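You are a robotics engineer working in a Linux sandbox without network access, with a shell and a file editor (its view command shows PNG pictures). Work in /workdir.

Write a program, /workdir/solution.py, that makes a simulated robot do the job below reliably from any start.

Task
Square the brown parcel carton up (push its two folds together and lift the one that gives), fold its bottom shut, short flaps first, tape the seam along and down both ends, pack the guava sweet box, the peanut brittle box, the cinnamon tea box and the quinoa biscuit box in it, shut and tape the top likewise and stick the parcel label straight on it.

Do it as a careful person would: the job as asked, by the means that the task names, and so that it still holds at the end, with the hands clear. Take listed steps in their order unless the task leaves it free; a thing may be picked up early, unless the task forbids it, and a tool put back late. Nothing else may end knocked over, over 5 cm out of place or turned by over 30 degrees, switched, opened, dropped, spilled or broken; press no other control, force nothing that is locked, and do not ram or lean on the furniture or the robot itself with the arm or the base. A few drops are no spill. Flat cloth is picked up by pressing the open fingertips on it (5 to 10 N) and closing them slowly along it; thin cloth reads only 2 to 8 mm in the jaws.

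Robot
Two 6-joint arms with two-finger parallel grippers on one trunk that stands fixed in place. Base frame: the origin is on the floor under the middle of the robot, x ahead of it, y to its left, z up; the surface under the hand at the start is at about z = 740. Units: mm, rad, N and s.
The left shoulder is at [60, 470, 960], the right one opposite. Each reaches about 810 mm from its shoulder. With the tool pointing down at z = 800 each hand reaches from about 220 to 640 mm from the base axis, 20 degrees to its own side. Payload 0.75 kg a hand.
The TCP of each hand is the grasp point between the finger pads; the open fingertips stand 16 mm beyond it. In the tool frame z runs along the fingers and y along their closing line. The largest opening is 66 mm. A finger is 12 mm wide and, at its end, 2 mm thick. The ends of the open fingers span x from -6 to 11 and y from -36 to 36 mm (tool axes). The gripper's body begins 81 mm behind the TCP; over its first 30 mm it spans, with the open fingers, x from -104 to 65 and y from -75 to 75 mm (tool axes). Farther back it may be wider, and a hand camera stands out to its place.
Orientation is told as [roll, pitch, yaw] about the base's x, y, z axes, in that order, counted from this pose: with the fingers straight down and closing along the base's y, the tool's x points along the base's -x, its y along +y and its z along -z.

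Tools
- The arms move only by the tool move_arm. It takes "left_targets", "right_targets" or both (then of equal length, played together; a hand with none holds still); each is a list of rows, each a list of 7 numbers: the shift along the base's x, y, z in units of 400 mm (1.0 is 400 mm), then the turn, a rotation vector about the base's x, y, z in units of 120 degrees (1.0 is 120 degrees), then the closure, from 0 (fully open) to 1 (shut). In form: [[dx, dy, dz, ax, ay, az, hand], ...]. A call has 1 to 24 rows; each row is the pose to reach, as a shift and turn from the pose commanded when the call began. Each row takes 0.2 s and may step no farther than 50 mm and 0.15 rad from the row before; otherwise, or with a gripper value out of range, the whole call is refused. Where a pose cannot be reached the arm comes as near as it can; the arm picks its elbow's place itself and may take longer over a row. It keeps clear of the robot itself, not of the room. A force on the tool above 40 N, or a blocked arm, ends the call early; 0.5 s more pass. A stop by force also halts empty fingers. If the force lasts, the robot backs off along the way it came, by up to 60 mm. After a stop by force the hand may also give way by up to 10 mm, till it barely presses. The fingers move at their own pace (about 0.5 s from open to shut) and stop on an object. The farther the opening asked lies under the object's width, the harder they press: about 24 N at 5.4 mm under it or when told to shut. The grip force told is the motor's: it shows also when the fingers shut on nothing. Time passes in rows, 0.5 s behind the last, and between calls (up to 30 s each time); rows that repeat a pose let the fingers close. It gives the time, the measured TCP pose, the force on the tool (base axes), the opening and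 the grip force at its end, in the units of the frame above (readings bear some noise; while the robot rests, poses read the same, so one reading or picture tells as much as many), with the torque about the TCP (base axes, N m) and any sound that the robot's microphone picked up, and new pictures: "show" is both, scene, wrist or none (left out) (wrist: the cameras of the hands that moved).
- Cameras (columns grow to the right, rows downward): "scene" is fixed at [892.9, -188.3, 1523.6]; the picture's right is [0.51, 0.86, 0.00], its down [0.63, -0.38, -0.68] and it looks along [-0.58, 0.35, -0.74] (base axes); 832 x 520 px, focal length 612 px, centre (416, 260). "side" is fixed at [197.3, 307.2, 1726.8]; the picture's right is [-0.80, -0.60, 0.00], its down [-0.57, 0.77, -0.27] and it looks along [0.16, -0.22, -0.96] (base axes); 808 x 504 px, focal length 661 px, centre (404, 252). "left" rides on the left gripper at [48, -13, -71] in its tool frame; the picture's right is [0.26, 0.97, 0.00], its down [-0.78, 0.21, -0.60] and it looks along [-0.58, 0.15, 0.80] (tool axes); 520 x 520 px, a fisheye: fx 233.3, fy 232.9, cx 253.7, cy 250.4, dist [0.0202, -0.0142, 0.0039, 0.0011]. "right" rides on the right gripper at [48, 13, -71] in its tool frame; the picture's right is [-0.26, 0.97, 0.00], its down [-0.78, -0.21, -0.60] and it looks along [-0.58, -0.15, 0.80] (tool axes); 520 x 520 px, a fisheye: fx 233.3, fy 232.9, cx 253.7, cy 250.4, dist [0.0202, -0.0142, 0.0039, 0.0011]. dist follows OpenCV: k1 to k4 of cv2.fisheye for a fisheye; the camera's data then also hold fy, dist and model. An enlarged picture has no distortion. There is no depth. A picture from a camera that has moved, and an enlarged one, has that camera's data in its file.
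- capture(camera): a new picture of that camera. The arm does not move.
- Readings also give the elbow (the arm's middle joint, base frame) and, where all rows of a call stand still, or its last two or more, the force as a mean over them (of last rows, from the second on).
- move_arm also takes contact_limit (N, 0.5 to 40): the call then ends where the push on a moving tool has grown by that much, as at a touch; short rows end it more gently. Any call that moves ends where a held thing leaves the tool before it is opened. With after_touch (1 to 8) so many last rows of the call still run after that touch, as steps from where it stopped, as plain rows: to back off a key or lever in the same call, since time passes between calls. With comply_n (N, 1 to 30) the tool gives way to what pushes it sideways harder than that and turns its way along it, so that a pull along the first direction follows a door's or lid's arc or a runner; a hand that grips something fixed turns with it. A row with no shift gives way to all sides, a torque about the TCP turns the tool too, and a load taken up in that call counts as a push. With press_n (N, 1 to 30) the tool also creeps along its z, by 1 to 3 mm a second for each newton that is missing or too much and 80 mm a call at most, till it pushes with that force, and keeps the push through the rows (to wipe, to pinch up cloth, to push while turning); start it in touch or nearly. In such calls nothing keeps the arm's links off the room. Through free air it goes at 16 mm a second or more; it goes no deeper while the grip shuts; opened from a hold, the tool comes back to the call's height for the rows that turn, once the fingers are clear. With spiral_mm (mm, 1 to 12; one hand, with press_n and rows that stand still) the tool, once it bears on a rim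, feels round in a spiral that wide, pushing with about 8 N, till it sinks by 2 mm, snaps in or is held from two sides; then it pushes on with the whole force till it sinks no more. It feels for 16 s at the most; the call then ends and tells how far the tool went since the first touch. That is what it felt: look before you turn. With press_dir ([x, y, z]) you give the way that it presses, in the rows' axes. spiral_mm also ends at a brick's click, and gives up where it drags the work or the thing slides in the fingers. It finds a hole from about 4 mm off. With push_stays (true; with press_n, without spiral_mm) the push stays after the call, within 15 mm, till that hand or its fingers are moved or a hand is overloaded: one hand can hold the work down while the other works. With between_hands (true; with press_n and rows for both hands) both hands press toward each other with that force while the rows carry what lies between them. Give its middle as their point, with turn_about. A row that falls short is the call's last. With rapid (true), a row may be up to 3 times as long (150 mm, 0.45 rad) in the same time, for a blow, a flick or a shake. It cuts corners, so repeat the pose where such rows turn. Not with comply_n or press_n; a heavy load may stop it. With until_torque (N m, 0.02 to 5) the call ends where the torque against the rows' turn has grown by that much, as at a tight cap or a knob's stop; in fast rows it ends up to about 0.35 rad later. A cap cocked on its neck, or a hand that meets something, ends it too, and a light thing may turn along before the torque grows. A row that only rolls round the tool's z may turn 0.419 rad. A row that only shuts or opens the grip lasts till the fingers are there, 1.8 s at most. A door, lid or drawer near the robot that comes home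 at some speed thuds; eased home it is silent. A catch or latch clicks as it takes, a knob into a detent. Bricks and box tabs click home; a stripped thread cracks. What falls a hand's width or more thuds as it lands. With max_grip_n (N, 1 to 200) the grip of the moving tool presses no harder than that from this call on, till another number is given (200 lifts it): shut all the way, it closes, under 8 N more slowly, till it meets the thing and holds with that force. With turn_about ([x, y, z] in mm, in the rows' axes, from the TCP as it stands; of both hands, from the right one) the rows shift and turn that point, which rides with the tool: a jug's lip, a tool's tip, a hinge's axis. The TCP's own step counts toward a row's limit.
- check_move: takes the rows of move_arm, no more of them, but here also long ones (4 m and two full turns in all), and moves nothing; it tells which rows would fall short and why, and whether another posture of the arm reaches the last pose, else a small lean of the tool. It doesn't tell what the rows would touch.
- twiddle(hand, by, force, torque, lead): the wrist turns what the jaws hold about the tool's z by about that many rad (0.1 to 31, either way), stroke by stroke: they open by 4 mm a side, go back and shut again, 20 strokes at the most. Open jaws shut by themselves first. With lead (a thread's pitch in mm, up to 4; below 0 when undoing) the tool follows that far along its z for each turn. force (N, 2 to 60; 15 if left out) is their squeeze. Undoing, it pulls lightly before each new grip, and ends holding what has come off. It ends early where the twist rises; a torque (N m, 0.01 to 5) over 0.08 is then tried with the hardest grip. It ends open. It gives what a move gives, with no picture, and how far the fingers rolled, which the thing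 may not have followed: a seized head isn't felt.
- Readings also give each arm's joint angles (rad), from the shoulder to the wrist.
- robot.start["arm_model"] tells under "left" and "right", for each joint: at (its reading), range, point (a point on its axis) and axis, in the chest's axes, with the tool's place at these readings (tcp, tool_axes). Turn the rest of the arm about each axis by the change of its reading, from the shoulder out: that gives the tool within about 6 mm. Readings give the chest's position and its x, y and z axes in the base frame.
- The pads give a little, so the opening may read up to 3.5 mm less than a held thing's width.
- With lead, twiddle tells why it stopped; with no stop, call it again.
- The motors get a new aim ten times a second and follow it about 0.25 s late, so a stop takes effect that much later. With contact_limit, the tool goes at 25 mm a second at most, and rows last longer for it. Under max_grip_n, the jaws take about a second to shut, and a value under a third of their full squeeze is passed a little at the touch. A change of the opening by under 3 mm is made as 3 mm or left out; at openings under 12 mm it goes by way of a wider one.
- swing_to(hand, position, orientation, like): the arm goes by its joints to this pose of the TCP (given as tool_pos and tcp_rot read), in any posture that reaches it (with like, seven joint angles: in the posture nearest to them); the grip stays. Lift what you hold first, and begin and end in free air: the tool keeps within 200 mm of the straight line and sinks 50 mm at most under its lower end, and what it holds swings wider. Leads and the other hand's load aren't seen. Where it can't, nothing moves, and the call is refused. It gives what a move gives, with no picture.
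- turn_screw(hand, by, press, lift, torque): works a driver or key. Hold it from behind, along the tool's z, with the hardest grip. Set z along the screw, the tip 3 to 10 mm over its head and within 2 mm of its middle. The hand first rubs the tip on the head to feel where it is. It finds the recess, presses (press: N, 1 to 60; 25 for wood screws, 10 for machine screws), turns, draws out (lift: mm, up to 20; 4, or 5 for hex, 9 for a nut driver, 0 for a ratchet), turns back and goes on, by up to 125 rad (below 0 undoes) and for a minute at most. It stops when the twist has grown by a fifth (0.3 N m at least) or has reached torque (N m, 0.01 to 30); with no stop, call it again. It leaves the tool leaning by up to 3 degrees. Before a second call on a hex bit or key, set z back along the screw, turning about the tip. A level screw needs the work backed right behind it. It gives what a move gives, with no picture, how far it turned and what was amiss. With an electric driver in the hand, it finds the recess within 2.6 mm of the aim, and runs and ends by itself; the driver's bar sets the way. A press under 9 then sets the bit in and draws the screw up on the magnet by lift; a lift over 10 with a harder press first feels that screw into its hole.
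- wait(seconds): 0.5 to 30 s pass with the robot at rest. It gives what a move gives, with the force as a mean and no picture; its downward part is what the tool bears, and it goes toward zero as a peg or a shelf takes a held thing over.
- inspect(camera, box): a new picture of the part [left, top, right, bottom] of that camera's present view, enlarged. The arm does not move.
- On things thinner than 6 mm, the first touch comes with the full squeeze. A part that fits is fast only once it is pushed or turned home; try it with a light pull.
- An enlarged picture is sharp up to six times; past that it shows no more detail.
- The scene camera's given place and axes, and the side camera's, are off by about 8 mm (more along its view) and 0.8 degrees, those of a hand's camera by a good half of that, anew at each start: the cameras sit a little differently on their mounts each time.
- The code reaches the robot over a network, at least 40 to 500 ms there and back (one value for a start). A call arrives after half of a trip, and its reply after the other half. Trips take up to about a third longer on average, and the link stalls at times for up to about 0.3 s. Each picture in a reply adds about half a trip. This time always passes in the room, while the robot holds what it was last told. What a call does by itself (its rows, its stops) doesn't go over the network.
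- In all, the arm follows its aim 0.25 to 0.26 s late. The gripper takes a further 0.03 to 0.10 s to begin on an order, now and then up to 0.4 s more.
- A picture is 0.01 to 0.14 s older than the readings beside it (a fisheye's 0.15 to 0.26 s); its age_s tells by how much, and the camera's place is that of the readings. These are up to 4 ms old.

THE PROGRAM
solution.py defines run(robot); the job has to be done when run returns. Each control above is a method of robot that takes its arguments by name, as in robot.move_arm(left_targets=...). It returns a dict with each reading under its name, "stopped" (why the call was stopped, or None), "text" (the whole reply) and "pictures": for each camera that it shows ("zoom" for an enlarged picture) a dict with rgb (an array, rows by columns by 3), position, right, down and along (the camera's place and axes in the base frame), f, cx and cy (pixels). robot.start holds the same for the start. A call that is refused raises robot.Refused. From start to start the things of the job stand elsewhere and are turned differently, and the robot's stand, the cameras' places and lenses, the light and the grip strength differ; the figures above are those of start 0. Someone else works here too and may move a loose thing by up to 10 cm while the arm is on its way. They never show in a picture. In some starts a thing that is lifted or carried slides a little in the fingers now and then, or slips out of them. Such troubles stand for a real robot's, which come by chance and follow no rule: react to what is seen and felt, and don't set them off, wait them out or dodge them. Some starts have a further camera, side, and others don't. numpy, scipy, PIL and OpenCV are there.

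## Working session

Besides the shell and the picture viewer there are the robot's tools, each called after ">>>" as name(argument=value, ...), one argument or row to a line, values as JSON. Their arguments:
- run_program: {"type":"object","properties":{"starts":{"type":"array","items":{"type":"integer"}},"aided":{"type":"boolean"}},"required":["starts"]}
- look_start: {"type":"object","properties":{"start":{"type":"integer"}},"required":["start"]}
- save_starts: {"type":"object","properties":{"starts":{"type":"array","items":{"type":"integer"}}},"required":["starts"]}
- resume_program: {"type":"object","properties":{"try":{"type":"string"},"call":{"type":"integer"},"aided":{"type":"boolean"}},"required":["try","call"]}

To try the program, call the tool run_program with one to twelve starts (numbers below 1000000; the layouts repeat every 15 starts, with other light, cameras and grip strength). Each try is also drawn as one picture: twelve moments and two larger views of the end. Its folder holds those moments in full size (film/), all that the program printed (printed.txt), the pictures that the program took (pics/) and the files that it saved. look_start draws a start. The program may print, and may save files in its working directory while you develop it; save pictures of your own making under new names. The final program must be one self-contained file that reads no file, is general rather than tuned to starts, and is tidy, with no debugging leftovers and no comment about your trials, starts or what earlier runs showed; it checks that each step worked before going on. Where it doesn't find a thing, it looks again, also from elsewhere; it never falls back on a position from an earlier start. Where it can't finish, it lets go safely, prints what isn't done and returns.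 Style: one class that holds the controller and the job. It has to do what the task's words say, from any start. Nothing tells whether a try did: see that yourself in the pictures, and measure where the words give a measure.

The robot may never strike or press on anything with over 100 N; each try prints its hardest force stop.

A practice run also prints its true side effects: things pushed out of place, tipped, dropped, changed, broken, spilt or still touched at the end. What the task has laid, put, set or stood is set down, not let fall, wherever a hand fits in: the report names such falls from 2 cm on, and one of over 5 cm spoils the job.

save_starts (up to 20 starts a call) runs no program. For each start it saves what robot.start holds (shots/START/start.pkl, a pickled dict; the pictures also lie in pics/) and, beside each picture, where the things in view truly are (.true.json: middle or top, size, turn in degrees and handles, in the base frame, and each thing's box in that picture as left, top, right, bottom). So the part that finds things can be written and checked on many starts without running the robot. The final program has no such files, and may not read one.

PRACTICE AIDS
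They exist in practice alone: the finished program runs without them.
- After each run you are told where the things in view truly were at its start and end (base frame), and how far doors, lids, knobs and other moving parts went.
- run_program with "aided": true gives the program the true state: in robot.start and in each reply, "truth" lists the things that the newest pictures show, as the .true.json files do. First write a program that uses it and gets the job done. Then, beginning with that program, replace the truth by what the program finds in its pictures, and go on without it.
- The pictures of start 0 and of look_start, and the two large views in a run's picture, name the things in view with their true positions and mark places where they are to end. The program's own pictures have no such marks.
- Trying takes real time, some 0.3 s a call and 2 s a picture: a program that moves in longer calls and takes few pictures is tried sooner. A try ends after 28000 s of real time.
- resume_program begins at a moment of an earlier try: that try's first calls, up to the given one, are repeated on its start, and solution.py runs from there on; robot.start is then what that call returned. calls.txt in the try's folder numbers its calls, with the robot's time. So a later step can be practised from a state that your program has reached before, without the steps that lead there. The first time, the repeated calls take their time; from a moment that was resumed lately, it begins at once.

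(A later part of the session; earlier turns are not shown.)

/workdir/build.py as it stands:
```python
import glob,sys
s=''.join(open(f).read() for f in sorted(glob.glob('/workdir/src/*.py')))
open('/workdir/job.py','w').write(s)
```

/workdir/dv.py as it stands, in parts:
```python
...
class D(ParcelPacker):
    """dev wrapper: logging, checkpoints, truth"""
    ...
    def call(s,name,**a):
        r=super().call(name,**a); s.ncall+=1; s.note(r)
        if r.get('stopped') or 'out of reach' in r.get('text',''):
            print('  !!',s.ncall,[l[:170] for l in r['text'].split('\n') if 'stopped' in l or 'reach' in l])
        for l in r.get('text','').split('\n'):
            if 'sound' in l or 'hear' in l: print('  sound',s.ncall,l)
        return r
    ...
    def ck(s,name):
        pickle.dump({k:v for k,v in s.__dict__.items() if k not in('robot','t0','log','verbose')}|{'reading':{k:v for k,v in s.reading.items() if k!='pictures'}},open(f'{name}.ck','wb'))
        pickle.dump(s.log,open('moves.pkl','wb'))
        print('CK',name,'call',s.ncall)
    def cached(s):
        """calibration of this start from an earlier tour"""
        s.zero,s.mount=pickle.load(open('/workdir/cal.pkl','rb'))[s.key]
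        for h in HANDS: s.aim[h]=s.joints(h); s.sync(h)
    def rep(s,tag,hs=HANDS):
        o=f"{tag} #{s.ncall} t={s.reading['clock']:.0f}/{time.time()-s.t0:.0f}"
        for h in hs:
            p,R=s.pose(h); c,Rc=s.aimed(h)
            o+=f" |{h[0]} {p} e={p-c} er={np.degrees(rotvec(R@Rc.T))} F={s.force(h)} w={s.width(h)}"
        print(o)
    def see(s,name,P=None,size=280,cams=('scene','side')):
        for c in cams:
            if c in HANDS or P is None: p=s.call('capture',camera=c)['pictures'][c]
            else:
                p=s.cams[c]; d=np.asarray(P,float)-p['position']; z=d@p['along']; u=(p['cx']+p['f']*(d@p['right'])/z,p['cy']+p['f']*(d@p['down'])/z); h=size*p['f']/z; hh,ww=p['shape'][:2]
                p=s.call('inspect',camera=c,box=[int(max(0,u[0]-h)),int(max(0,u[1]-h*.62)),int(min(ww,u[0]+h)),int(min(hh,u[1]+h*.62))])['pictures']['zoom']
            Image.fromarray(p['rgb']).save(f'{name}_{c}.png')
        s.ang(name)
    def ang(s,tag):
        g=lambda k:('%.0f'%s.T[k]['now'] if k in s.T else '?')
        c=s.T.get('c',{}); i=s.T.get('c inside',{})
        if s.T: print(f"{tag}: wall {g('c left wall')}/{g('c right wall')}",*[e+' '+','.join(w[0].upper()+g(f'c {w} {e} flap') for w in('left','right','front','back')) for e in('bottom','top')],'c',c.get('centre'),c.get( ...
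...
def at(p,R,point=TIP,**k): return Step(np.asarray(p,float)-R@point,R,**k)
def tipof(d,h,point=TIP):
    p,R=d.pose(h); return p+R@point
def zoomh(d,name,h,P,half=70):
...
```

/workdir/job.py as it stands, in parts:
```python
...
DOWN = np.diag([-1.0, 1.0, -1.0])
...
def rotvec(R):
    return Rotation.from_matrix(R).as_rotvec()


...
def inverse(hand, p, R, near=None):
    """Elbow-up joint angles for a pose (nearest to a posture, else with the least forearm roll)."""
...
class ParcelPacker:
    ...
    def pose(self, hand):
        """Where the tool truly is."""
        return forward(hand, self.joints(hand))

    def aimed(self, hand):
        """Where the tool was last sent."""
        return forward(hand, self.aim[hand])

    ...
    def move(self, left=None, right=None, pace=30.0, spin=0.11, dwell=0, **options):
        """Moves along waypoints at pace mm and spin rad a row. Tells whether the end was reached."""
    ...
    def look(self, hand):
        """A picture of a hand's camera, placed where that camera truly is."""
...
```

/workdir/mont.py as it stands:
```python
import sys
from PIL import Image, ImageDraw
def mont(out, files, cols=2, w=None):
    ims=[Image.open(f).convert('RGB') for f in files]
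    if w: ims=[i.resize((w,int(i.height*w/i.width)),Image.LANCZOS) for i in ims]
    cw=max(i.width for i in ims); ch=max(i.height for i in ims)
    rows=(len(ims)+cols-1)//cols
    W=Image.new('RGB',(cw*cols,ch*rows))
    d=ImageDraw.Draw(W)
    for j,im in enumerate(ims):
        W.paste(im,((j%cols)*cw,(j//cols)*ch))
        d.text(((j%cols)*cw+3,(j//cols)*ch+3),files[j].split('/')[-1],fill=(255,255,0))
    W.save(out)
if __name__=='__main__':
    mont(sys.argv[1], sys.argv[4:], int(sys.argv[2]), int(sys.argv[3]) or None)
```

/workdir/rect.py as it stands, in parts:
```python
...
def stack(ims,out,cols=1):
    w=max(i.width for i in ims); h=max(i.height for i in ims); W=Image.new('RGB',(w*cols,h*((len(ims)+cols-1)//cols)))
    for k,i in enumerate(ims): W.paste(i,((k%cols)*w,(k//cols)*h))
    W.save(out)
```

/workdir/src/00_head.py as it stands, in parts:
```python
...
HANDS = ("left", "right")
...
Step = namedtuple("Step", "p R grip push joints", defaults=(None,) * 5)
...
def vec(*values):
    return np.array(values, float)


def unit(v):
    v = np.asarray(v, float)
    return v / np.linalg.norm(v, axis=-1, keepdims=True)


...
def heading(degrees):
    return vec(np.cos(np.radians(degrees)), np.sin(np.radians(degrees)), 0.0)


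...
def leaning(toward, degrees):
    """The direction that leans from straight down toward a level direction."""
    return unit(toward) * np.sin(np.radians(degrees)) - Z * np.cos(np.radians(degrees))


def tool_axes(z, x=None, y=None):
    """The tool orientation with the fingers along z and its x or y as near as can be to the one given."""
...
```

View /workdir/v/a.png

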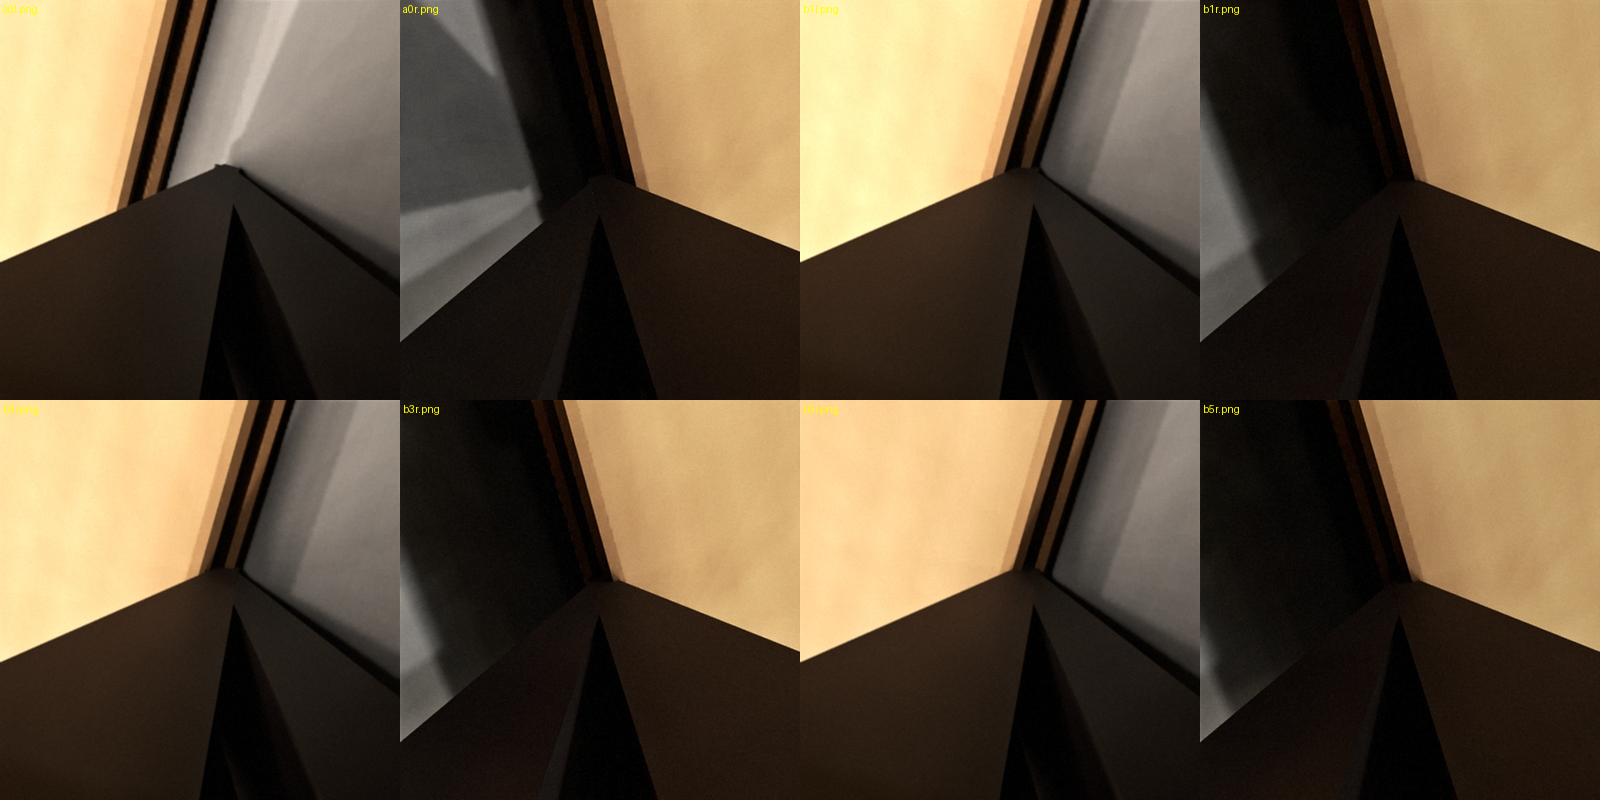

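```bash
cd /workdir; sed -i 's/^STIFFNESS = .*/STIFFNESS = np.array([86.0, 330.0, 220.0, 48.0, 105.0, 30.0]) * 1e3/' src/00_head.py; python3 build.py
cat > solution.py <<'E'
import sys; sys.path.insert(0,'/workdir')
from dv import *
def run(robot):
    d=D(robot,ck='013_start11/end')
    for h in HANDS: d.push[h]=d.push[h]*0.6
    c=vec(*d.T['c']['centre']); e=heading(d.T['c']['yaw']); n=np.cross(Z,e)   # e: from A to C
    A=c-110*e; B=c+110*e; A[2]=743; B[2]=744
    RL=d.aimed('left')[1]
    def show(k):
        d.rep(k); print('   tips',tipof(d,'left')-A,tipof(d,'right')-B); d.see(k,c+50*Z,300,cams=['side'])
    for th,F in [(15,8),(25,6),(35,5),(45,4),(55,3),(65,3),(75,2),(85,2),(90,2),(97,2)]:
        C=B+150*(e*np.cos(np.radians(th))+Z*np.sin(np.radians(th)))+2*e+2*Z; u=unit(C-A)
        RR=tool_axes(leaning(-e,28+th*0.42),x=-n)
        ok=d.move(Step(push=F*e),at(C,RR,push=-F*u),dwell=2,pace=8)
        if th in(25,45,65,90,97): show(f'c{th}')
        if th==90: d.ck('t90')
    d.move(Step(push=0*e),at(C+30*e,RR,push=0*e),dwell=2,pace=5); show('rel30')
    d.move(Step(push=0*e),at(C+60*e+40*Z,RR,push=0*e),dwell=2,pace=8); show('rel60')
    d.call('wait',seconds=10); show('wait')
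    d.ck('end')
E
```

```text
(no output)
```

>>> resume_program(
  try="013_start11",
  call=38,
  aided=true,
)

```text
start 11: the program ran to its end; ended at 72 s after 21 calls; force stops 0; side effects: none; picture: runs/014_start11/film.png
truly, at the start (base frame, mm): brown parcel carton middle [372.0, 294.0, 742.0], turned -88.0 degrees; guava sweet box middle [328.0, -54.0, 768.0], turned -89.0 degrees; brown parcel carton inside top [328.0, 292.0, 818.0], turned -88.0 degrees; peanut brittle box middle [331.0, -166.0, 766.0], turned -89.0 degrees; cinnamon tea box middle [414.0, -52.0, 769.0], turned -89.0 degrees; quinoa biscuit box middle [417.0, -164.0, 767.0], turned -89.0 degrees; parcel label middle [533.0, -31.0, 815.0], turned -110.0 degrees; brown parcel carton left top flap middle [456.0, 332.0, 748.0], turned to 0.0 degrees (shut 90.0, open 0.0); brown parcel carton left wall middle [371.0, 329.0, 748.0], turned to 2.0 degrees (shut 90.0, open 0.0); brown parcel carton front top flap middle [461.0, 297.0, 742.0], turned to 0.0 degrees (shut 90.0, open 0.0); goods board middle [373.0, -109.0, 744.0], turned -89.0 degrees; brown parcel carton left bottom flap middle [286.0, 326.0, 748.0], turned to 0.0 degrees (shut 90.0, open 0.0); brown parcel carton back bottom flap middle [289.0, 141.0, 751.0], turned to 0.0 degrees (shut 90.0, open 0.0); brown parcel carton front bottom flap middle [283.0, 291.0, 742.0], turned to 0.0 degrees (shut 90.0, open 0.0); brown parcel carton back wall middle [378.0, 144.0, 751.0], turned to 178.0 degrees (shut 90.0, open 0.0); brown parcel carton back top flap middle [466.0, 147.0, 751.0], turned to 0.0 degrees (shut 90.0, open 0.0)
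truly, at the end (base frame, mm): brown parcel carton middle [377.0, 297.0, 742.0], turned -86.0 degrees; guava sweet box middle [328.0, -54.0, 768.0], turned -89.0 degrees; brown parcel carton inside top [333.0, 294.0, 818.0], turned -86.0 degrees; peanut brittle box middle [331.0, -166.0, 766.0], turned -89.0 degrees; cinnamon tea box middle [414.0, -52.0, 769.0], turned -89.0 degrees; quinoa biscuit box middle [417.0, -164.0, 767.0], turned -89.0 degrees; parcel label middle [533.0, -31.0, 815.0], turned -110.0 degrees; brown parcel carton left wall middle [374.0, 351.0, 794.0], turned to 40.4 degrees (shut 90.0, open 0.0); brown parcel carton back wall middle [385.0, 184.0, 843.0], turned to 139.6 degrees (shut 90.0, open 0.0); brown parcel carton left top flap middle [458.0, 357.0, 794.0], turned to 0.0 degrees (shut 90.0, open 0.0); brown parcel carton left bottom flap middle [289.0, 345.0, 794.0], turned to 0.0 degrees (shut 90.0, open 0.0); brown parcel carton back top flap middle [474.0, 190.0, 843.0], turned to 0.0 degrees (shut 90.0, open 0.0); brown parcel carton back bottom flap middle [297.0, 177.0, 843.0], turned to 0.0 degrees (shut 90.0, open 0.0); brown parcel carton right wall middle [389.0, 129.0, 791.0], turned to 40.4 degrees (shut 90.0, open 0.0); brown parcel carton front top flap middle [466.0, 303.0, 742.0], turned to 0.1 degrees (shut 90.0, open 0.0); brown parcel carton front bottom flap middle [289.0, 291.0, 742.0], turned to 0.0 degrees (shut 90.0, open 0.0)
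truly, parts that move: brown parcel carton left top flap turns from 90 (shut) to 0 (open) degrees: 0 at the start, 0 to 0 on the way, 0 at the end; brown parcel carton left wall turns from 90 (shut) to 0 (open) degrees: 2 at the start, 2 to 94.9 on the way, 40.4 at the end; brown parcel carton front top flap turns from 90 (shut) to 0 (open) degrees: 0 at the start, 0 to 0.1 on the way, 0.1 at the end; brown parcel carton left bottom flap turns from 90 (shut) to 0 (open) degrees: 0 at the start, 0 to 0 on the way, 0 at the end; brown parcel carton back bottom flap turns from 90 (shut) to 0 (open) degrees: 0 at the start, 0 to 0 on the way, 0 at the end; brown parcel carton front bottom flap turns from 90 (shut) to 0 (open) degrees: 0 at the start, 0 to 0 on the way, 0 at the end; brown parcel carton back wall turns from 90 (shut) to 0 (open) degrees: 178 at the start, 85.1 to 178 on the way, 139.6 at the end; brown parcel carton back top flap turns from 90 (shut) to 0 (open) degrees: 0 at the start, 0 to 0 on the way, 0 at the end
.0
c45 #43 t=41/17 |l [373.5 419.9 753.8] e=[ 2.8  2.5 -0.5] er=[-0.  -0.5  0.6] F=[2.2 5.9 1.5] w=0.0 |r [394.2  63.7 858.5] e=[ 4.2 -3.  -4.5] er=[-0.3 -0.  -0.4] F=[ 0.3 -2.4 -2.4] w=0.0
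   tips [ 1.8  2.6 -0.5] [  10.  -111.   103.5]
c45: wall 40/40 bottom L0,R-0,F0,B0 top L0,R-0,F0,B0 c [377.0, 299.0, 745.0] -86.0 2 in [332.0, 297.0, 821.0] -86.0
c65 #46 t=46/24 |l [373.3 419.5 753.7] e=[ 2.6  2.1 -0.6] er=[-0.  -0.5  0.6] F=[0.  3.2 4. ] w=0.0 |r [391.2 105.3 886. ] e=[ 3.3 -2.5 -5. ] er=[-0.6 -0.2 -0.1] F=[-4.  -8.1  2.6] w=0.0
   tips [ 1.6  2.2 -0.6] [  6.8 -67.9 132.8]
c65: wall 62/62 bottom L0,R-0,F0,B0 top L0,R-0,F0,B0 c [377.0, 298.0, 742.0] -86.0 0 in [333.0, 294.0, 819.0] -86.0
c90 #50 t=52/34 |l [373.3 419.5 753.7] e=[ 2.6  2.1 -0.6] er=[-0.  -0.6  0.5] F=[-0.4  1.8  3. ] w=0.0 |r [388.  168.8 901. ] e=[ 3.4 -1.  -1.6] er=[-0.2 -0.3 -0.5] F=[-3.  -7.   4.3] w=0.0
   tips [ 1.6  2.2 -0.6] [  3.7  -2.9 150.4]
c90: wall 89/89 bottom L0,R-0,F0,B0 top L0,R-0,F0,B0 c [377.0, 297.0, 743.0] -86.0 0 in [333.0, 293.0, 819.0] -86.0
CK t90 call 51
c97 #52 t=54/38 |l [373.4 419.9 753.7] e=[ 2.7  2.5 -0.6] er=[-0.  -0.2  0.8] F=[-0.4  2.3  3. ] w=0.0 |r [390.4 184.5 899.7] e=[ 6.7 -3.1 -1. ] er=[-0.2 -0.2 -0.7] F=[ -3.7 -10.8   5. ] w=0.0
   tips [ 1.7  2.5 -0.6] [  6.   13.2 149.8]
c97: wall 95/95 bottom L0,R-0,F0,B0 top L0,R-0,F0,B0 c [378.0, 297.0, 743.0] -86.0 0 in [333.0, 293.0, 819.0] -86.0
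rel30 #54 t=57/43 |l [373.4 419.9 753.8] e=[ 2.7  2.5 -0.5] er=[ 0.1 -0.2  0.5] F=[-1.5 -0.6  4.2] w=0.0 |r [389.  156.1 899.1] e=[ 3.7 -1.7 -1.5] er=[ 0.   0.1 -0.3] F=[ 5.4  6.3 -1.7] w=0.0
   tips [ 1.7  2.6 -0.6] [  4.5 -15.3 149.4]
rel30: wall 84/84 bottom L0,R-0,F0,B0 top L0,R-0,F0,B0 c [377.0, 297.0, 742.0] -86.0 0 in [333.0, 294.0, 819.0] -86.0
rel60 #56 t=60/48 |l [373.4 419.8 753.8] e=[ 2.7  2.4 -0.5] er=[ 0.1 -0.2  0.5] F=[-0.6  1.2  4.3] w=0.0 |r [385.7 127.4 933.3] e=[-1.1 -0.3 -7.4] er=[-0.5  0.2  0.3] F=[ 5.8  7.2 -3.1] w=0.0
   tips [ 1.7  2.5 -0.6] [  1.1 -44.1 183.4]
rel60: wall 40/40 bottom L0,R-0,F0,B0 top L0,R-0,F0,B0 c [377.0, 297.0, 742.0] -86.0 0 in [333.0, 294.0, 818.0] -86.0
wait #58 t=71/57 |l [373.4 419.8 753.8] e=[ 2.7  2.4 -0.5] er=[ 0.1 -0.2  0.4] F=[-0.1  1.7  3.5] w=0.0 |r [385.4 126.9 935.9] e=[-1.4 -0.9 -4.8] er=[-0.5  0.1  0.4] F=[ 3.5  4.1 -2.2] w=0.0
   tips [ 1.7  2.5 -0.6] [  0.8 -44.6 185.9]
wait: wall 40/40 bottom L0,R-0,F0,B0 top L0,R-0,F0,B0 c [377.0, 297.0, 742.0] -86.0 0 in [333.0, 294.0, 818.0] -86.0
CK end call 59
```

```bash
cd /workdir
python3 - <<'E'
from job import *
np.set_printoptions(precision=2,suppress=True,linewidth=220)
for sg in (1,-1):
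  print('tool x = %+d u'%sg)
  for gy in (585,630):
    for yaw in(-14,8): print('  grasp',gy,yaw,inverse('left',vec(420,gy-13,771),tool_axes(-Z,x=sg*heading(yaw))))
  for beta in (0,-30,-60,-90):
    z=heading(beta); m=heading(beta+90)
    for s,lean in((-110,-5),(0,25),(110,55)):
        u=-Z*np.cos(np.radians(lean))-m*np.sin(np.radians(lean))
        p=vec(420,230,860)+s*m-183*u
        print('  ',beta,s,lean,p,inverse('left',p,tool_axes(z,x=sg*u)))
E
```

```text
tool x = +1 u
  grasp 585 -14 [-0.28  0.45  2.01  0.    0.68  2.62]
  grasp 585 8 [-0.28  0.45  2.01  0.    0.68  3.01]
  grasp 630 -14 [-0.39  0.48  1.94  0.    0.71  2.51]
  grasp 630 8 [-0.39  0.48  1.94  0.    0.71  2.89]
   0 -110 -5 [ 420.    104.05 1042.3 ] [ 1.16  0.35  1.86  1.32 -1.24 -0.98]
   0 0 25 [ 420.    307.34 1025.85] [ 0.79 -0.05  2.53  0.91 -1.13 -0.07]
   0 110 55 [420.   489.9  964.96] [-0.12  0.08  2.8  -0.13 -1.31  0.99]
   -30 -110 -5 [ 357.03  120.92 1042.3 ] [ 1.11  0.03  2.34  0.75 -0.95 -0.58]
   -30 0 25 [ 458.67  296.98 1025.85] [ 0.31 -0.03  2.5  -0.27 -0.92  0.6 ]
   -30 110 55 [549.95 455.08 964.96] [-0.26  0.38  2.19 -0.87 -1.18  1.39]
   -60 -110 -5 [ 310.92  167.03 1042.3 ] [ 0.71 -0.2   2.61 -0.44 -0.89  0.2 ]
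   -60 0 25 [ 486.98  268.67 1025.85] [ 0.09  0.21  2.17 -1.11 -1.16  1.11]
   -60 110 55 [645.08 359.95 964.96] [-0.13  0.74  1.46 -1.33 -1.25  1.86]
   -90 -110 -5 [ 294.05  230.   1042.3 ] [ 0.17 -0.08  2.48 -1.44 -1.46  0.65]
   -90 0 25 [ 497.34  230.   1025.85] [ 0.09  0.49  1.69 -1.52 -1.5   1.4 ]
   -90 110 55 [679.9  230.   964.96] None
tool x = -1 u
  grasp 585 -14 [-0.28  0.45  2.01 -0.    0.68 -0.52]
  grasp 585 8 [-0.28  0.45  2.01 -0.    0.68 -0.14]
  grasp 630 -14 [-0.39  0.48  1.94 -0.    0.71 -0.63]
  grasp 630 8 [-0.39  0.48  1.94 -0.    0.71 -0.25]
   0 -110 -5 [ 420.    104.05 1042.3 ] [ 1.16  0.35  1.86  1.32 -1.24  2.17]
   0 0 25 [ 420.    307.34 1025.85] [ 0.79 -0.05  2.53  0.91 -1.13  3.07]
   0 110 55 [420.   489.9  964.96] [-0.12  0.08  2.8  -0.13 -1.31 -2.15]
   -30 -110 -5 [ 357.03  120.92 1042.3 ] [ 1.11  0.03  2.34  0.75 -0.95  2.56]
   -30 0 25 [ 458.67  296.98 1025.85] [ 0.31 -0.03  2.5  -0.27 -0.92 -2.54]
   -30 110 55 [549.95 455.08 964.96] [-0.26  0.38  2.19 -0.87 -1.18 -1.75]
   -60 -110 -5 [ 310.92  167.03 1042.3 ] [ 0.71 -0.2   2.61 -0.44 -0.89 -2.94]
   -60 0 25 [ 486.98  268.67 1025.85] [ 0.09  0.21  2.17 -1.11 -1.16 -2.03]
   -60 110 55 [645.08 359.95 964.96] [-0.13  0.74  1.46 -1.33 -1.25 -1.28]
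   -90 -110 -5 [ 294.05  230.   1042.3 ] [ 0.17 -0.08  2.48 -1.44 -1.46 -2.5 ]
   -90 0 25 [ 497.34  230.   1025.85] [ 0.09  0.49  1.69 -1.52 -1.5  -1.74]
   -90 110 55 [679.9  230.   964.96] None
```

```bash
cd /workdir; cat > solution.py <<'E'
import sys; sys.path.insert(0,'/workdir')
from dv import *
def run(robot):
    d=D(robot); d.cached()
    d.move(Step(vec(330,570,960),DOWN,joints=True),Step(vec(330,-250,1000),DOWN,joints=True),dwell=1)
    d.look('left'); g=d.T['red tape gun']; print(g)
    u=heading(g['yaw']); v=np.cross(Z,u); O=vec(*g['centre'])
    R=tool_axes(-Z,x=u); P=O-50*u-13*v
    d.move(at(P+70*Z,R,grip=0.2,joints=True)); d.move(at(P-14*Z,R),pace=15,dwell=2); d.rep('at',['left'])
    d.call('wait',seconds=1); d.rep('at',['left'])
    d.move(Step(grip=1),dwell=4); d.rep('shut',['left']); print(d.reading['left_grasp_force'])
    def gun(k):
        d.see(k,d.pose('left')[0],250,cams=['side','left']); g=d.T['red tape gun']; p,R=d.pose('left')
        print('   gun',g['centre'],g['yaw'],g['tilt'],'in tool',R.T@(g['centre']-p),R.T@(g['handles'][0]-p)); d.rep(k,['left'])
    gun('shut'); p,Rt=d.pose('left'); d.roller=Rt.T@(O+135*u-44.5*v-p); d.ck('shut')
    d.move(at(P+60*Z,R),pace=10,dwell=3); gun('lift')
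    d.move(at(vec(420,450,980),R),pace=15,dwell=1)
    R2=tool_axes(X,x=-Z)
    d.move(Step(vec(400,250,1020),R2,joints=True),pace=15,spin=0.07,dwell=3); gun('up')
    d.ck('up')
E
```

```text
(no output)
```

>>> run_program(
  starts=[11],
  aided=true,
)

```text
start 11: the program ran to its end; ended at 45 s after 21 calls; force stops 0; side effects: parcel gun is still touched; picture: runs/015_start11/film.png
truly, at the start (base frame, mm): brown parcel carton middle [372.0, 294.0, 742.0], turned -88.0 degrees; guava sweet box middle [328.0, -54.0, 768.0], turned -89.0 degrees; brown parcel carton inside top [328.0, 292.0, 818.0], turned -88.0 degrees; peanut brittle box middle [331.0, -166.0, 766.0], turned -89.0 degrees; cinnamon tea box middle [414.0, -52.0, 769.0], turned -89.0 degrees; quinoa biscuit box middle [417.0, -164.0, 767.0], turned -89.0 degrees; parcel label middle [533.0, -31.0, 815.0], turned -110.0 degrees; brown parcel carton left top flap middle [456.0, 332.0, 748.0], turned to 0.0 degrees (shut 90.0, open 0.0); brown parcel carton left wall middle [371.0, 329.0, 748.0], turned to 2.0 degrees (shut 90.0, open 0.0); brown parcel carton front top flap middle [461.0, 297.0, 742.0], turned to 0.0 degrees (shut 90.0, open 0.0); goods board middle [373.0, -109.0, 744.0], turned -89.0 degrees; brown parcel carton left bottom flap middle [286.0, 326.0, 748.0], turned to 0.0 degrees (shut 90.0, open 0.0); brown parcel carton back bottom flap middle [289.0, 141.0, 751.0], turned to 0.0 degrees (shut 90.0, open 0.0); brown parcel carton front bottom flap middle [283.0, 291.0, 742.0], turned to 0.0 degrees (shut 90.0, open 0.0); brown parcel carton back wall middle [378.0, 144.0, 751.0], turned to 178.0 degrees (shut 90.0, open 0.0); brown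 parcel carton back top flap middle [466.0, 147.0, 751.0], turned to 0.0 degrees (shut 90.0, open 0.0)
truly, at the end (base frame, mm): brown parcel carton middle [372.0, 294.0, 742.0], turned -88.0 degrees; guava sweet box middle [328.0, -54.0, 768.0], turned -89.0 degrees; brown parcel carton inside top [328.0, 292.0, 818.0], turned -88.0 degrees; peanut brittle box middle [331.0, -166.0, 766.0], turned -89.0 degrees; cinnamon tea box middle [414.0, -52.0, 769.0], turned -89.0 degrees; quinoa biscuit box middle [417.0, -164.0, 767.0], turned -89.0 degrees; parcel label middle [533.0, -31.0, 815.0], turned -110.0 degrees; red tape gun middle [443.0, 236.0, 965.0], turned 1.0 degrees; brown parcel carton left wall middle [371.0, 329.0, 748.0], turned to 2.0 degrees (shut 90.0, open 0.0); brown parcel carton front top flap middle [461.0, 297.0, 742.0], turned to 0.0 degrees (shut 90.0, open 0.0); brown parcel carton left top flap middle [456.0, 332.0, 748.0], turned to 0.0 degrees (shut 90.0, open 0.0); brown parcel carton back wall middle [378.0, 144.0, 751.0], turned to 178.0 degrees (shut 90.0, open 0.0); brown parcel carton back top flap middle [466.0, 147.0, 751.0], turned to 0.0 degrees (shut 90.0, open 0.0); goods board middle [373.0, -109.0, 744.0], turned -89.0 degrees; brown parcel carton left bottom flap middle [286.0, 326.0, 748.0], turned to 0.0 degrees (shut 90.0, open 0.0); brown parcel carton front bottom flap middle [283.0, 291.0, 742.0], turned to 0.0 degrees (shut 90.0, open 0.0)
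truly, parts that move: brown parcel carton left top flap turns from 90 (shut) to 0 (open) degrees: 0 at the start, 0 to 0 on the way, 0 at the end; brown parcel carton left wall turns from 90 (shut) to 0 (open) degrees: 2 at the start, 2 to 2 on the way, 2 at the end; brown parcel carton front top flap turns from 90 (shut) to 0 (open) degrees: 0 at the start, 0 to 0 on the way, 0 at the end; brown parcel carton left bottom flap turns from 90 (shut) to 0 (open) degrees: 0 at the start, 0 to 0 on the way, 0 at the end; brown parcel carton back bottom flap turns from 90 (shut) to 0 (open) degrees: 0 at the start, 0 to 0 on the way, 0 at the end; brown parcel carton front bottom flap turns from 90 (shut) to 0 (open) degrees: 0 at the start, 0 to 0 on the way, 0 at the end; brown parcel carton back wall turns from 90 (shut) to 0 (open) degrees: 178 at the start, 178 to 178 on the way, 178 at the end; brown parcel carton back top flap turns from 90 (shut) to 0 (open) degrees: 0 at the start, 0 to 0 on the way, 0 at the end
{'name': 'red tape gun', 'centre': [458.0, 601.0, 769.0], 'size': [307.0, 125.0, 58.0], 'yaw': -14.0, 'tilt': 0, 'foot_top_z': [740.0, 798.0], 'handles': [[363.0, 607.0, 769.0]]}
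at #7 t=14/12 |l [403.9 601.8 769.8] e=[ 0.5  0.6 -1.2] er=[0.1 0.1 0.4] F=[1.9 1.2 2.6] w=52.9
at #8 t=16/13 |l [403.5 601.7 769.5] e=[ 0.1  0.5 -1.5] er=[0.1 0.1 0.4] F=[1.5 0.  2.7] w=52.9
shut #9 t=18/15 |l [403.5 601.1 769.2] e=[ 0.1 -0.1 -1.8] er=[0.1 0.1 0.1] F=[0.8 0.7 3.6] w=22.1
23.2
shut: wall 2/? bottom L0,R?,F0,B0 top L0,R?,F0,B0 c [372.0, 294.0, 742.0] -88.0 0 in [328.0, 292.0, 818.0] -88.0
   gun [459.0, 604.0, 769.0] -16.0 0 in tool [ 53.1 -16.2   0.1] [-41.3  -2.1   0.2]
shut #11 t=18/18 |l [403.5 601.1 769.2] e=[ 0.1 -0.1 -1.8] er=[0.1 0.1 0.1] F=[0.8 0.7 3.6] w=22.1
CK shut call 11
lift: wall 2/? bottom L0,R?,F0,B0 top L0,R?,F0,B0 c [372.0, 294.0, 742.0] -88.0 0 in [328.0, 292.0, 818.0] -88.0
   gun [459.0, 605.0, 821.0] -13.0 22 in tool [ 54.9 -18.9  19.9] [-32.8  -1.1 -14.2]
lift #14 t=22/25 |l [401.4 600.  841.5] e=[-2.  -1.2 -3.5] er=[-0.3  0.6  0.1] F=[-1.2 -0.3 -7.3] w=21.8
up: wall 2/? bottom L0,R?,F0,B0 top L0,R?,F0,B0 c [372.0, 294.0, 742.0] -88.0 0 in [328.0, 292.0, 818.0] -88.0
   gun [443.0, 236.0, 965.0] 1.0 138 in tool [ 46.7 -16.5  43.5] [-14.4   1.  -27.8]
up #21 t=44/57 |l [ 400.4  251.4 1012.9] e=[ 0.4  1.4 -7.1] er=[0.8 1.3 0.6] F=[ 1.4 -0.9 -1.9] w=21.8
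CK up call 21
```

```bash
cd /workdir; R=runs/015_start11; python3 mont.py v/a.png 3 600 $R/shut_side.png $R/lift_side.png $R/up_side.png $R/shut_left.png $R/lift_left.png $R/up_left.png
```

```text
(no output)
```

View /workdir/v/a.png

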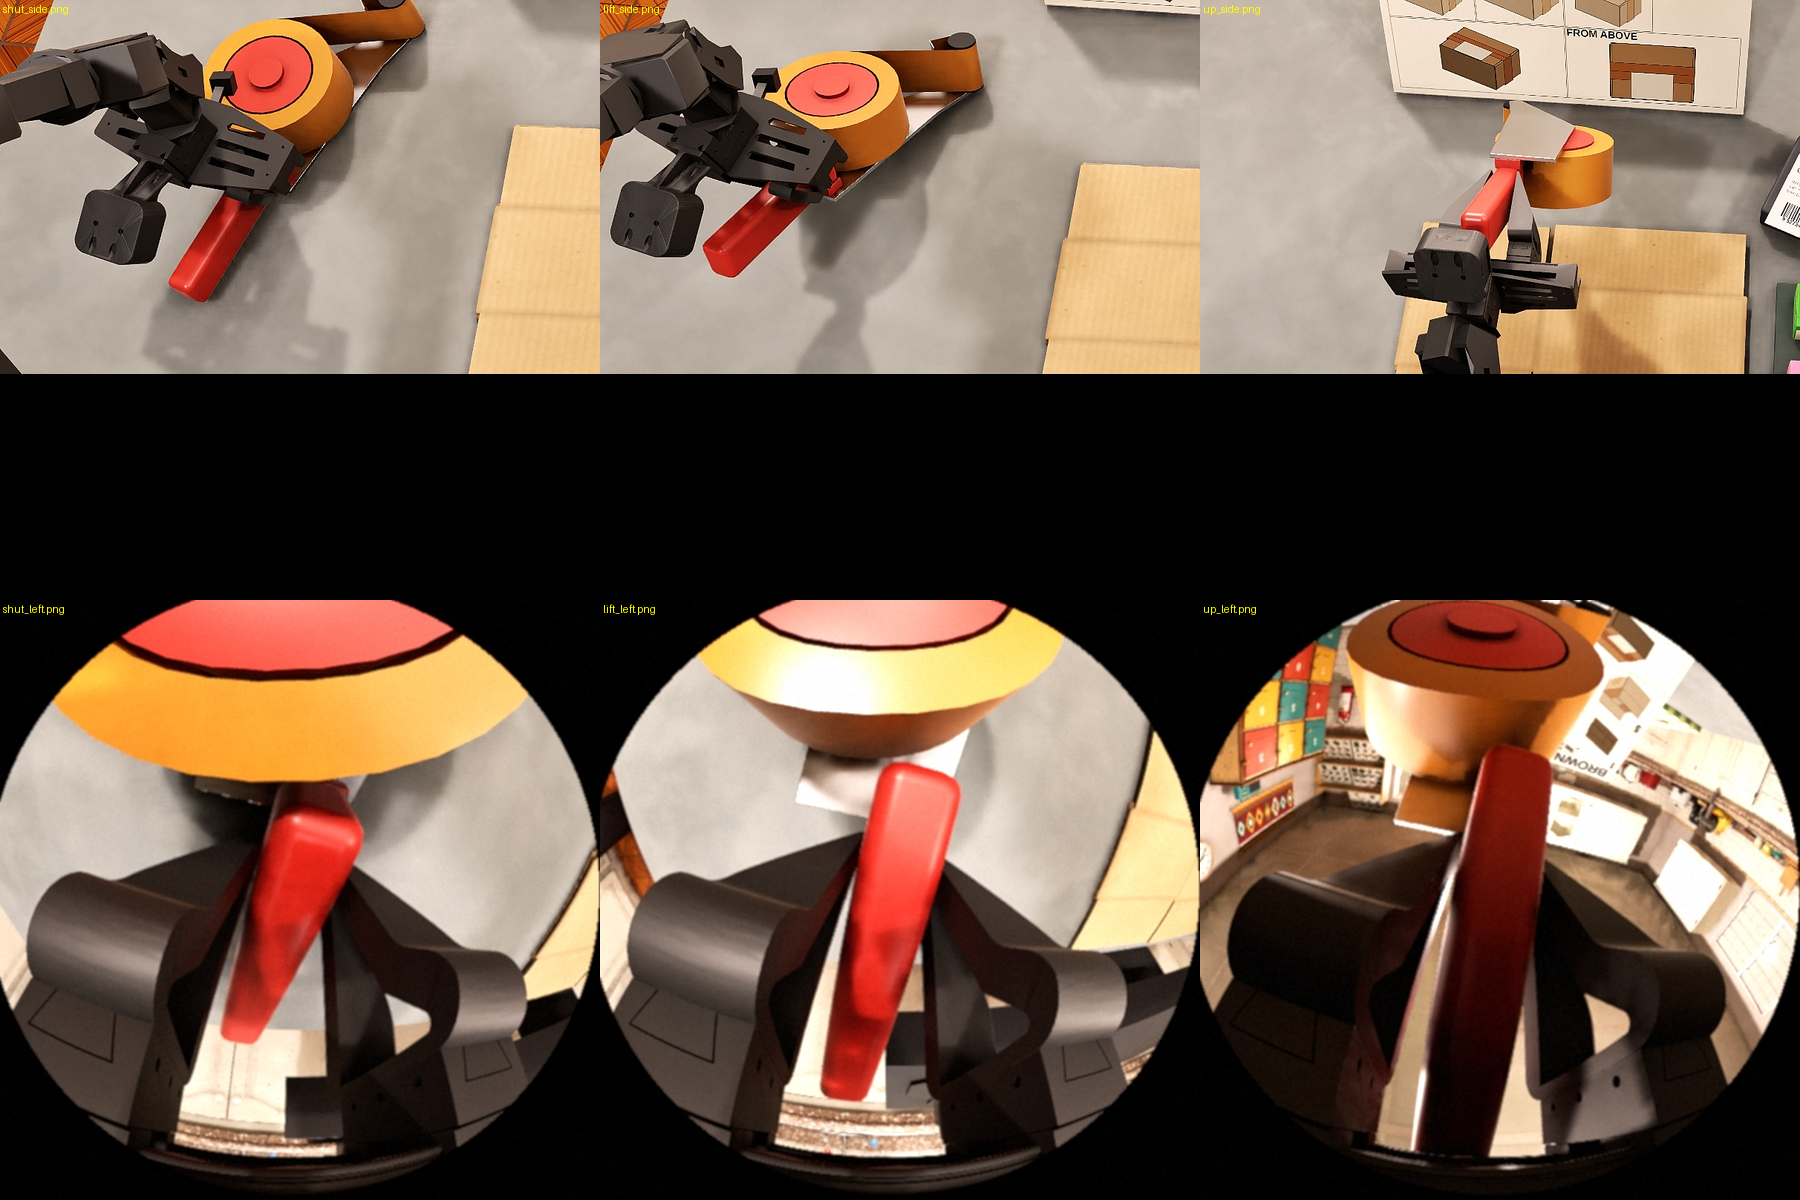

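```bash
cd /workdir; cat >> dv.py <<'E'
def gun_in_tool(d):
    """gun axes and origin in the left tool's frame, from the truth (assumes no roll about the handle)"""
    g=d.T['red tape gun']; p,R=d.pose('left'); c=R.T@(g['centre']-p); k=unit(c-R.T@(g['handles'][0]-p))
    w=unit(np.cross(k,Y)); w=w*-np.sign(w[2] if abs(w[2])>.2 else -w[0]*d.gsign); s=np.cross(w,k); a=np.arctan2(13,94)
    u=k*np.cos(a)-s*np.sin(a); return c,np.stack([u,np.cross(w,u),w],1)
E
cat > solution.py <<'E'
import sys; sys.path.insert(0,'/workdir')
from dv import *
def run(robot):
    d=D(robot,ck='015_start11/up')
    c,G=gun_in_tool(d); roller=c+G@vec(135,-44.5,0); print(G*100,roller)
    def R_of(lean):
        u=-Z*np.cos(np.radians(lean))-Y*np.sin(np.radians(lean)); w=-X
        return np.stack([u,np.cross(w,u),w],1)@G.T
    def gun(k):
        d.see(k,tipof(d,'left',roller),150,cams=['side','scene']); c2,G2=gun_in_tool(d); p,R=d.pose('left')
        print('   turned',np.degrees(rotvec(G.T@G2)),'roller',p+R@(c2+G2@vec(135,-44.5,0))); d.rep(k); d.ang(k)
        zoomh(d,k+'_r','right',tipof(d,'left',roller),90)
    RR=tool_axes(leaning(Y,45),x=Z)
    d.move(at(vec(400,170,830),R_of(0),roller,joints=True),at(vec(320,50,800),RR,joints=True,grip=0.3),pace=15,spin=0.07,dwell=2)
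    d.move(right=at(vec(320,60,756),RR),pace=10); d.move(right=at(vec(320,60,755),RR,push=-8*Z),pace=10,dwell=2)
    gun('a')
    d.move(at(vec(400,170,775),R_of(0),roller),pace=10,dwell=2); gun('b')
    d.move(at(vec(400,170,765),R_of(0),roller,push=-5*Z),pace=4,dwell=2); gun('c'); d.ck('down')
    d.move(at(vec(400,200,765),R_of(0),roller),pace=6,dwell=2); gun('d')
    d.move(at(vec(400,260,765),R_of(0),roller),pace=6,dwell=2); gun('e')
    d.move(at(vec(400,300,800),R_of(0),roller,push=0*Z),pace=6,dwell=2); gun('f')
    d.ck('end')
E
```

```text
(no output)
```

>>> resume_program(
  try="015_start11",
  call=21,
  aided=true,
)

```text
start 11: the program ran to its end; ended at 82 s after 29 calls; force stops 0; side effects: parcel back is still touched; parcel back bottom is still touched; parcel gun is still touched; parcel guava is still touched; picture: runs/016_start11/film.png
truly, at the start (base frame, mm): brown parcel carton middle [372.0, 294.0, 742.0], turned -88.0 degrees; guava sweet box middle [328.0, -54.0, 768.0], turned -89.0 degrees; brown parcel carton inside top [328.0, 292.0, 818.0], turned -88.0 degrees; peanut brittle box middle [331.0, -166.0, 766.0], turned -89.0 degrees; cinnamon tea box middle [414.0, -52.0, 769.0], turned -89.0 degrees; quinoa biscuit box middle [417.0, -164.0, 767.0], turned -89.0 degrees; parcel label middle [533.0, -31.0, 815.0], turned -110.0 degrees; brown parcel carton left top flap middle [456.0, 332.0, 748.0], turned to 0.0 degrees (shut 90.0, open 0.0); brown parcel carton left wall middle [371.0, 329.0, 748.0], turned to 2.0 degrees (shut 90.0, open 0.0); brown parcel carton front top flap middle [461.0, 297.0, 742.0], turned to 0.0 degrees (shut 90.0, open 0.0); goods board middle [373.0, -109.0,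 744.0], turned -89.0 degrees; brown parcel carton left bottom flap middle [286.0, 326.0, 748.0], turned to 0.0 degrees (shut 90.0, open 0.0); brown parcel carton back bottom flap middle [289.0, 141.0, 751.0], turned to 0.0 degrees (shut 90.0, open 0.0); brown parcel carton front bottom flap middle [283.0, 291.0, 742.0], turned to 0.0 degrees (shut 90.0, open 0.0); brown parcel carton back wall middle [378.0, 144.0, 751.0], turned to 178.0 degrees (shut 90.0, open 0.0); brown parcel carton back top flap middle [466.0, 147.0, 751.0], turned to 0.0 degrees (shut 90.0, open 0.0)
truly, at the end (base frame, mm): brown parcel carton middle [373.0, 294.0, 746.0], turned -88.0 degrees; guava sweet box middle [330.0, -41.0, 768.0], turned -89.0 degrees; brown parcel carton inside top [328.0, 290.0, 822.0], turned -88.0 degrees; peanut brittle box middle [331.0, -166.0, 766.0], turned -89.0 degrees; cinnamon tea box middle [414.0, -52.0, 769.0], turned -89.0 degrees; quinoa biscuit box middle [417.0, -163.0, 767.0], turned -89.0 degrees; parcel label middle [533.0, -31.0, 815.0], turned -110.0 degrees; brown parcel carton right bottom flap middle [294.0, 107.0, 742.0], turned to 0.0 degrees (shut 90.0, open 0.0); red tape gun middle [398.0, 260.0, 927.0], turned 104.0 degrees; brown parcel carton back bottom flap middle [289.0, 141.0, 749.0], turned to 0.4 degrees (shut 90.0, open 0.0); brown parcel carton back wall middle [377.0, 144.0, 749.0], turned to 178.0 degrees (shut 90.0, open 0.0); brown parcel carton right top flap middle [464.0, 112.0, 742.0], turned to 0.0 degrees (shut 90.0, open 0.0); goods board middle [373.0, -109.0, 744.0], turned -89.0 degrees; brown parcel carton back top flap middle [466.0, 147.0, 749.0], turned to 0.0 degrees (shut 90.0, open 0.0); label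 feeder middle [557.0, -40.0, 777.0], turned -110.0 degrees; brown parcel carton left wall middle [371.0, 329.0, 753.0], turned to 2.0 degrees (shut 90.0, open 0.0)
truly, parts that move: brown parcel carton left top flap turns from 90 (shut) to 0 (open) degrees: 0 at the start, 0 to 0 on the way, 0 at the end; brown parcel carton left wall turns from 90 (shut) to 0 (open) degrees: 2 at the start, 2 to 2 on the way, 2 at the end; brown parcel carton front top flap turns from 90 (shut) to 0 (open) degrees: 0 at the start, 0 to 0 on the way, -0 at the end; brown parcel carton left bottom flap turns from 90 (shut) to 0 (open) degrees: 0 at the start, 0 to 0 on the way, 0 at the end; brown parcel carton back bottom flap turns from 90 (shut) to 0 (open) degrees: 0 at the start, 0 to 0.4 on the way, 0.4 at the end; brown parcel carton front bottom flap turns from 90 (shut) to 0 (open) degrees: 0 at the start, 0 to 0 on the way, 0 at the end; brown parcel carton back wall turns from 90 (shut) to 0 (open) degrees: 178 at the start, 178 to 178 on the way, 178 at the end; brown parcel carton back top flap turns from 90 (shut) to 0 (open) degrees: 0 at the start, 0 to 0 on the way, 0 at the end
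 -0.5 -0.6] F=[-0.2 -4.3 11.2] w=45.9
a: wall 2/? bottom L0,R?,F0,B0 top L0,R?,F0,B0 c [373.0, 294.0, 746.0] -88.0 2 in [328.0, 290.0, 822.0] -88.0
b: wall 2/? bottom L0,R?,F0,B0 top L0,R0,F0,B0 c [373.0, 294.0, 746.0] -88.0 2 in [328.0, 290.0, 822.0] -88.0
   turned [ 0.   1.4 -3.2] roller [402.7 181.  769.1]
b #33 t=64/36 |l [405.6 138.9 967.9] e=[-1.4 -0.4 -6.3] er=[ 0.4  0.8 -0.2] F=[ 0.7 -0.4 -1.3] w=22.4 |r [327.   44.2 761. ] e=[ 7.  -2.3 -3.1] er=[-0.  -0.6 -0.7] F=[ 0.8 -4.5 12.6] w=45.9
b: wall 2/? bottom L0,R?,F0,B0 top L0,R0,F0,B0 c [373.0, 294.0, 746.0] -88.0 2 in [328.0, 290.0, 822.0] -88.0
c: wall 2/? bottom L0,R?,F0,B0 top L0,R0,F0,B0 c [373.0, 294.0, 746.0] -88.0 2 in [328.0, 290.0, 822.0] -88.0
   turned [-0.  -0.4 -3.3] roller [402.  180.4 767.7]
c #37 t=67/44 |l [405.7 135.9 965.6] e=[-1.2 -3.4  1.4] er=[ 1.  -0.5 -1.9] F=[ 1.  -3.4 12.5] w=22.4 |r [327.1  44.2 761. ] e=[ 7.1 -2.3 -3.1] er=[-0.  -0.6 -0.7] F=[ 1.4 -2.6  9.6] w=45.9
c: wall 2/? bottom L0,R?,F0,B0 top L0,R0,F0,B0 c [373.0, 294.0, 746.0] -88.0 2 in [328.0, 290.0, 822.0] -88.0
CK down call 38
d: wall 2/? bottom L0,R?,F0,B0 top L0,R0,F0,B0 c [373.0, 294.0, 746.0] -88.0 2 in [328.0, 290.0, 822.0] -88.0
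   turned [-0.  -0.1 -3.5] roller [400.6 208.  769.1]
d #41 t=71/53 |l [404.1 165.3 967.2] e=[-2.8 -4.   3. ] er=[ 0.2 -0.2 -1.5] F=[ 2.5 -6.9  7.7] w=22.4 |r [327.1  44.2 761.1] e=[ 7.1 -2.3 -3.1] er=[-0.2 -0.4 -0.6] F=[-0.4 -4.  10.5] w=45.9
d: wall 2/? bottom L0,R?,F0,B0 top L0,R0,F0,B0 c [373.0, 294.0, 746.0] -88.0 2 in [328.0, 290.0, 822.0] -88.0
e: wall 2/? bottom L0,R0,F0,B0 top L0,R0,F-0,B0 c [373.0, 294.0, 746.0] -88.0 2 in [328.0, 290.0, 822.0] -88.0
   turned [-0.  -0.2 -3.8] roller [401.6 271.4 770.7]
e #45 t=76/62 |l [405.9 227.2 968.2] e=[-1.1 -2.1  3.9] er=[ 0.4 -0.3 -1.5] F=[ 3.  -3.8  8.3] w=22.4 |r [327.1  44.3 761.1] e=[ 7.1 -2.2 -3.1] er=[-0.2 -0.4 -0.6] F=[-2.1 -4.9 10.9] w=45.9
e: wall 2/? bottom L0,R0,F0,B0 top L0,R0,F-0,B0 c [373.0, 294.0, 746.0] -88.0 2 in [328.0, 290.0, 822.0] -88.0
f: wall 2/? bottom L0,R0,F0,B0 top L0,R0,F-0,B0 c [373.0, 294.0, 746.0] -88.0 2 in [328.0, 290.0, 822.0] -88.0
   turned [ 0.   0.1 -2.3] roller [395.1 311.5 794.6]
f #49 t=81/73 |l [404.8 270.8 992.7] e=[-2.2  1.5 -6.6] er=[0.7 1.3 0.1] F=[ 4.3 -4.  -5.2] w=22.1 |r [327.1  44.3 761.1] e=[ 7.1 -2.2 -3.1] er=[-0.2 -0.4 -0.6] F=[-1.2 -5.4 12.6] w=45.9
f: wall 2/? bottom L0,R0,F0,B0 top L0,R0,F-0,B0 c [373.0, 294.0, 746.0] -88.0 2 in [328.0, 290.0, 822.0] -88.0
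CK end call 50
```

```bash
cd /workdir; R=runs/016_start11; python3 mont.py v/a.png 3 560 $R/c_r.png $R/e_r.png $R/f_r.png $R/c_scene.png $R/e_scene.png $R/f_scene.png
```

```text
(no output)
```

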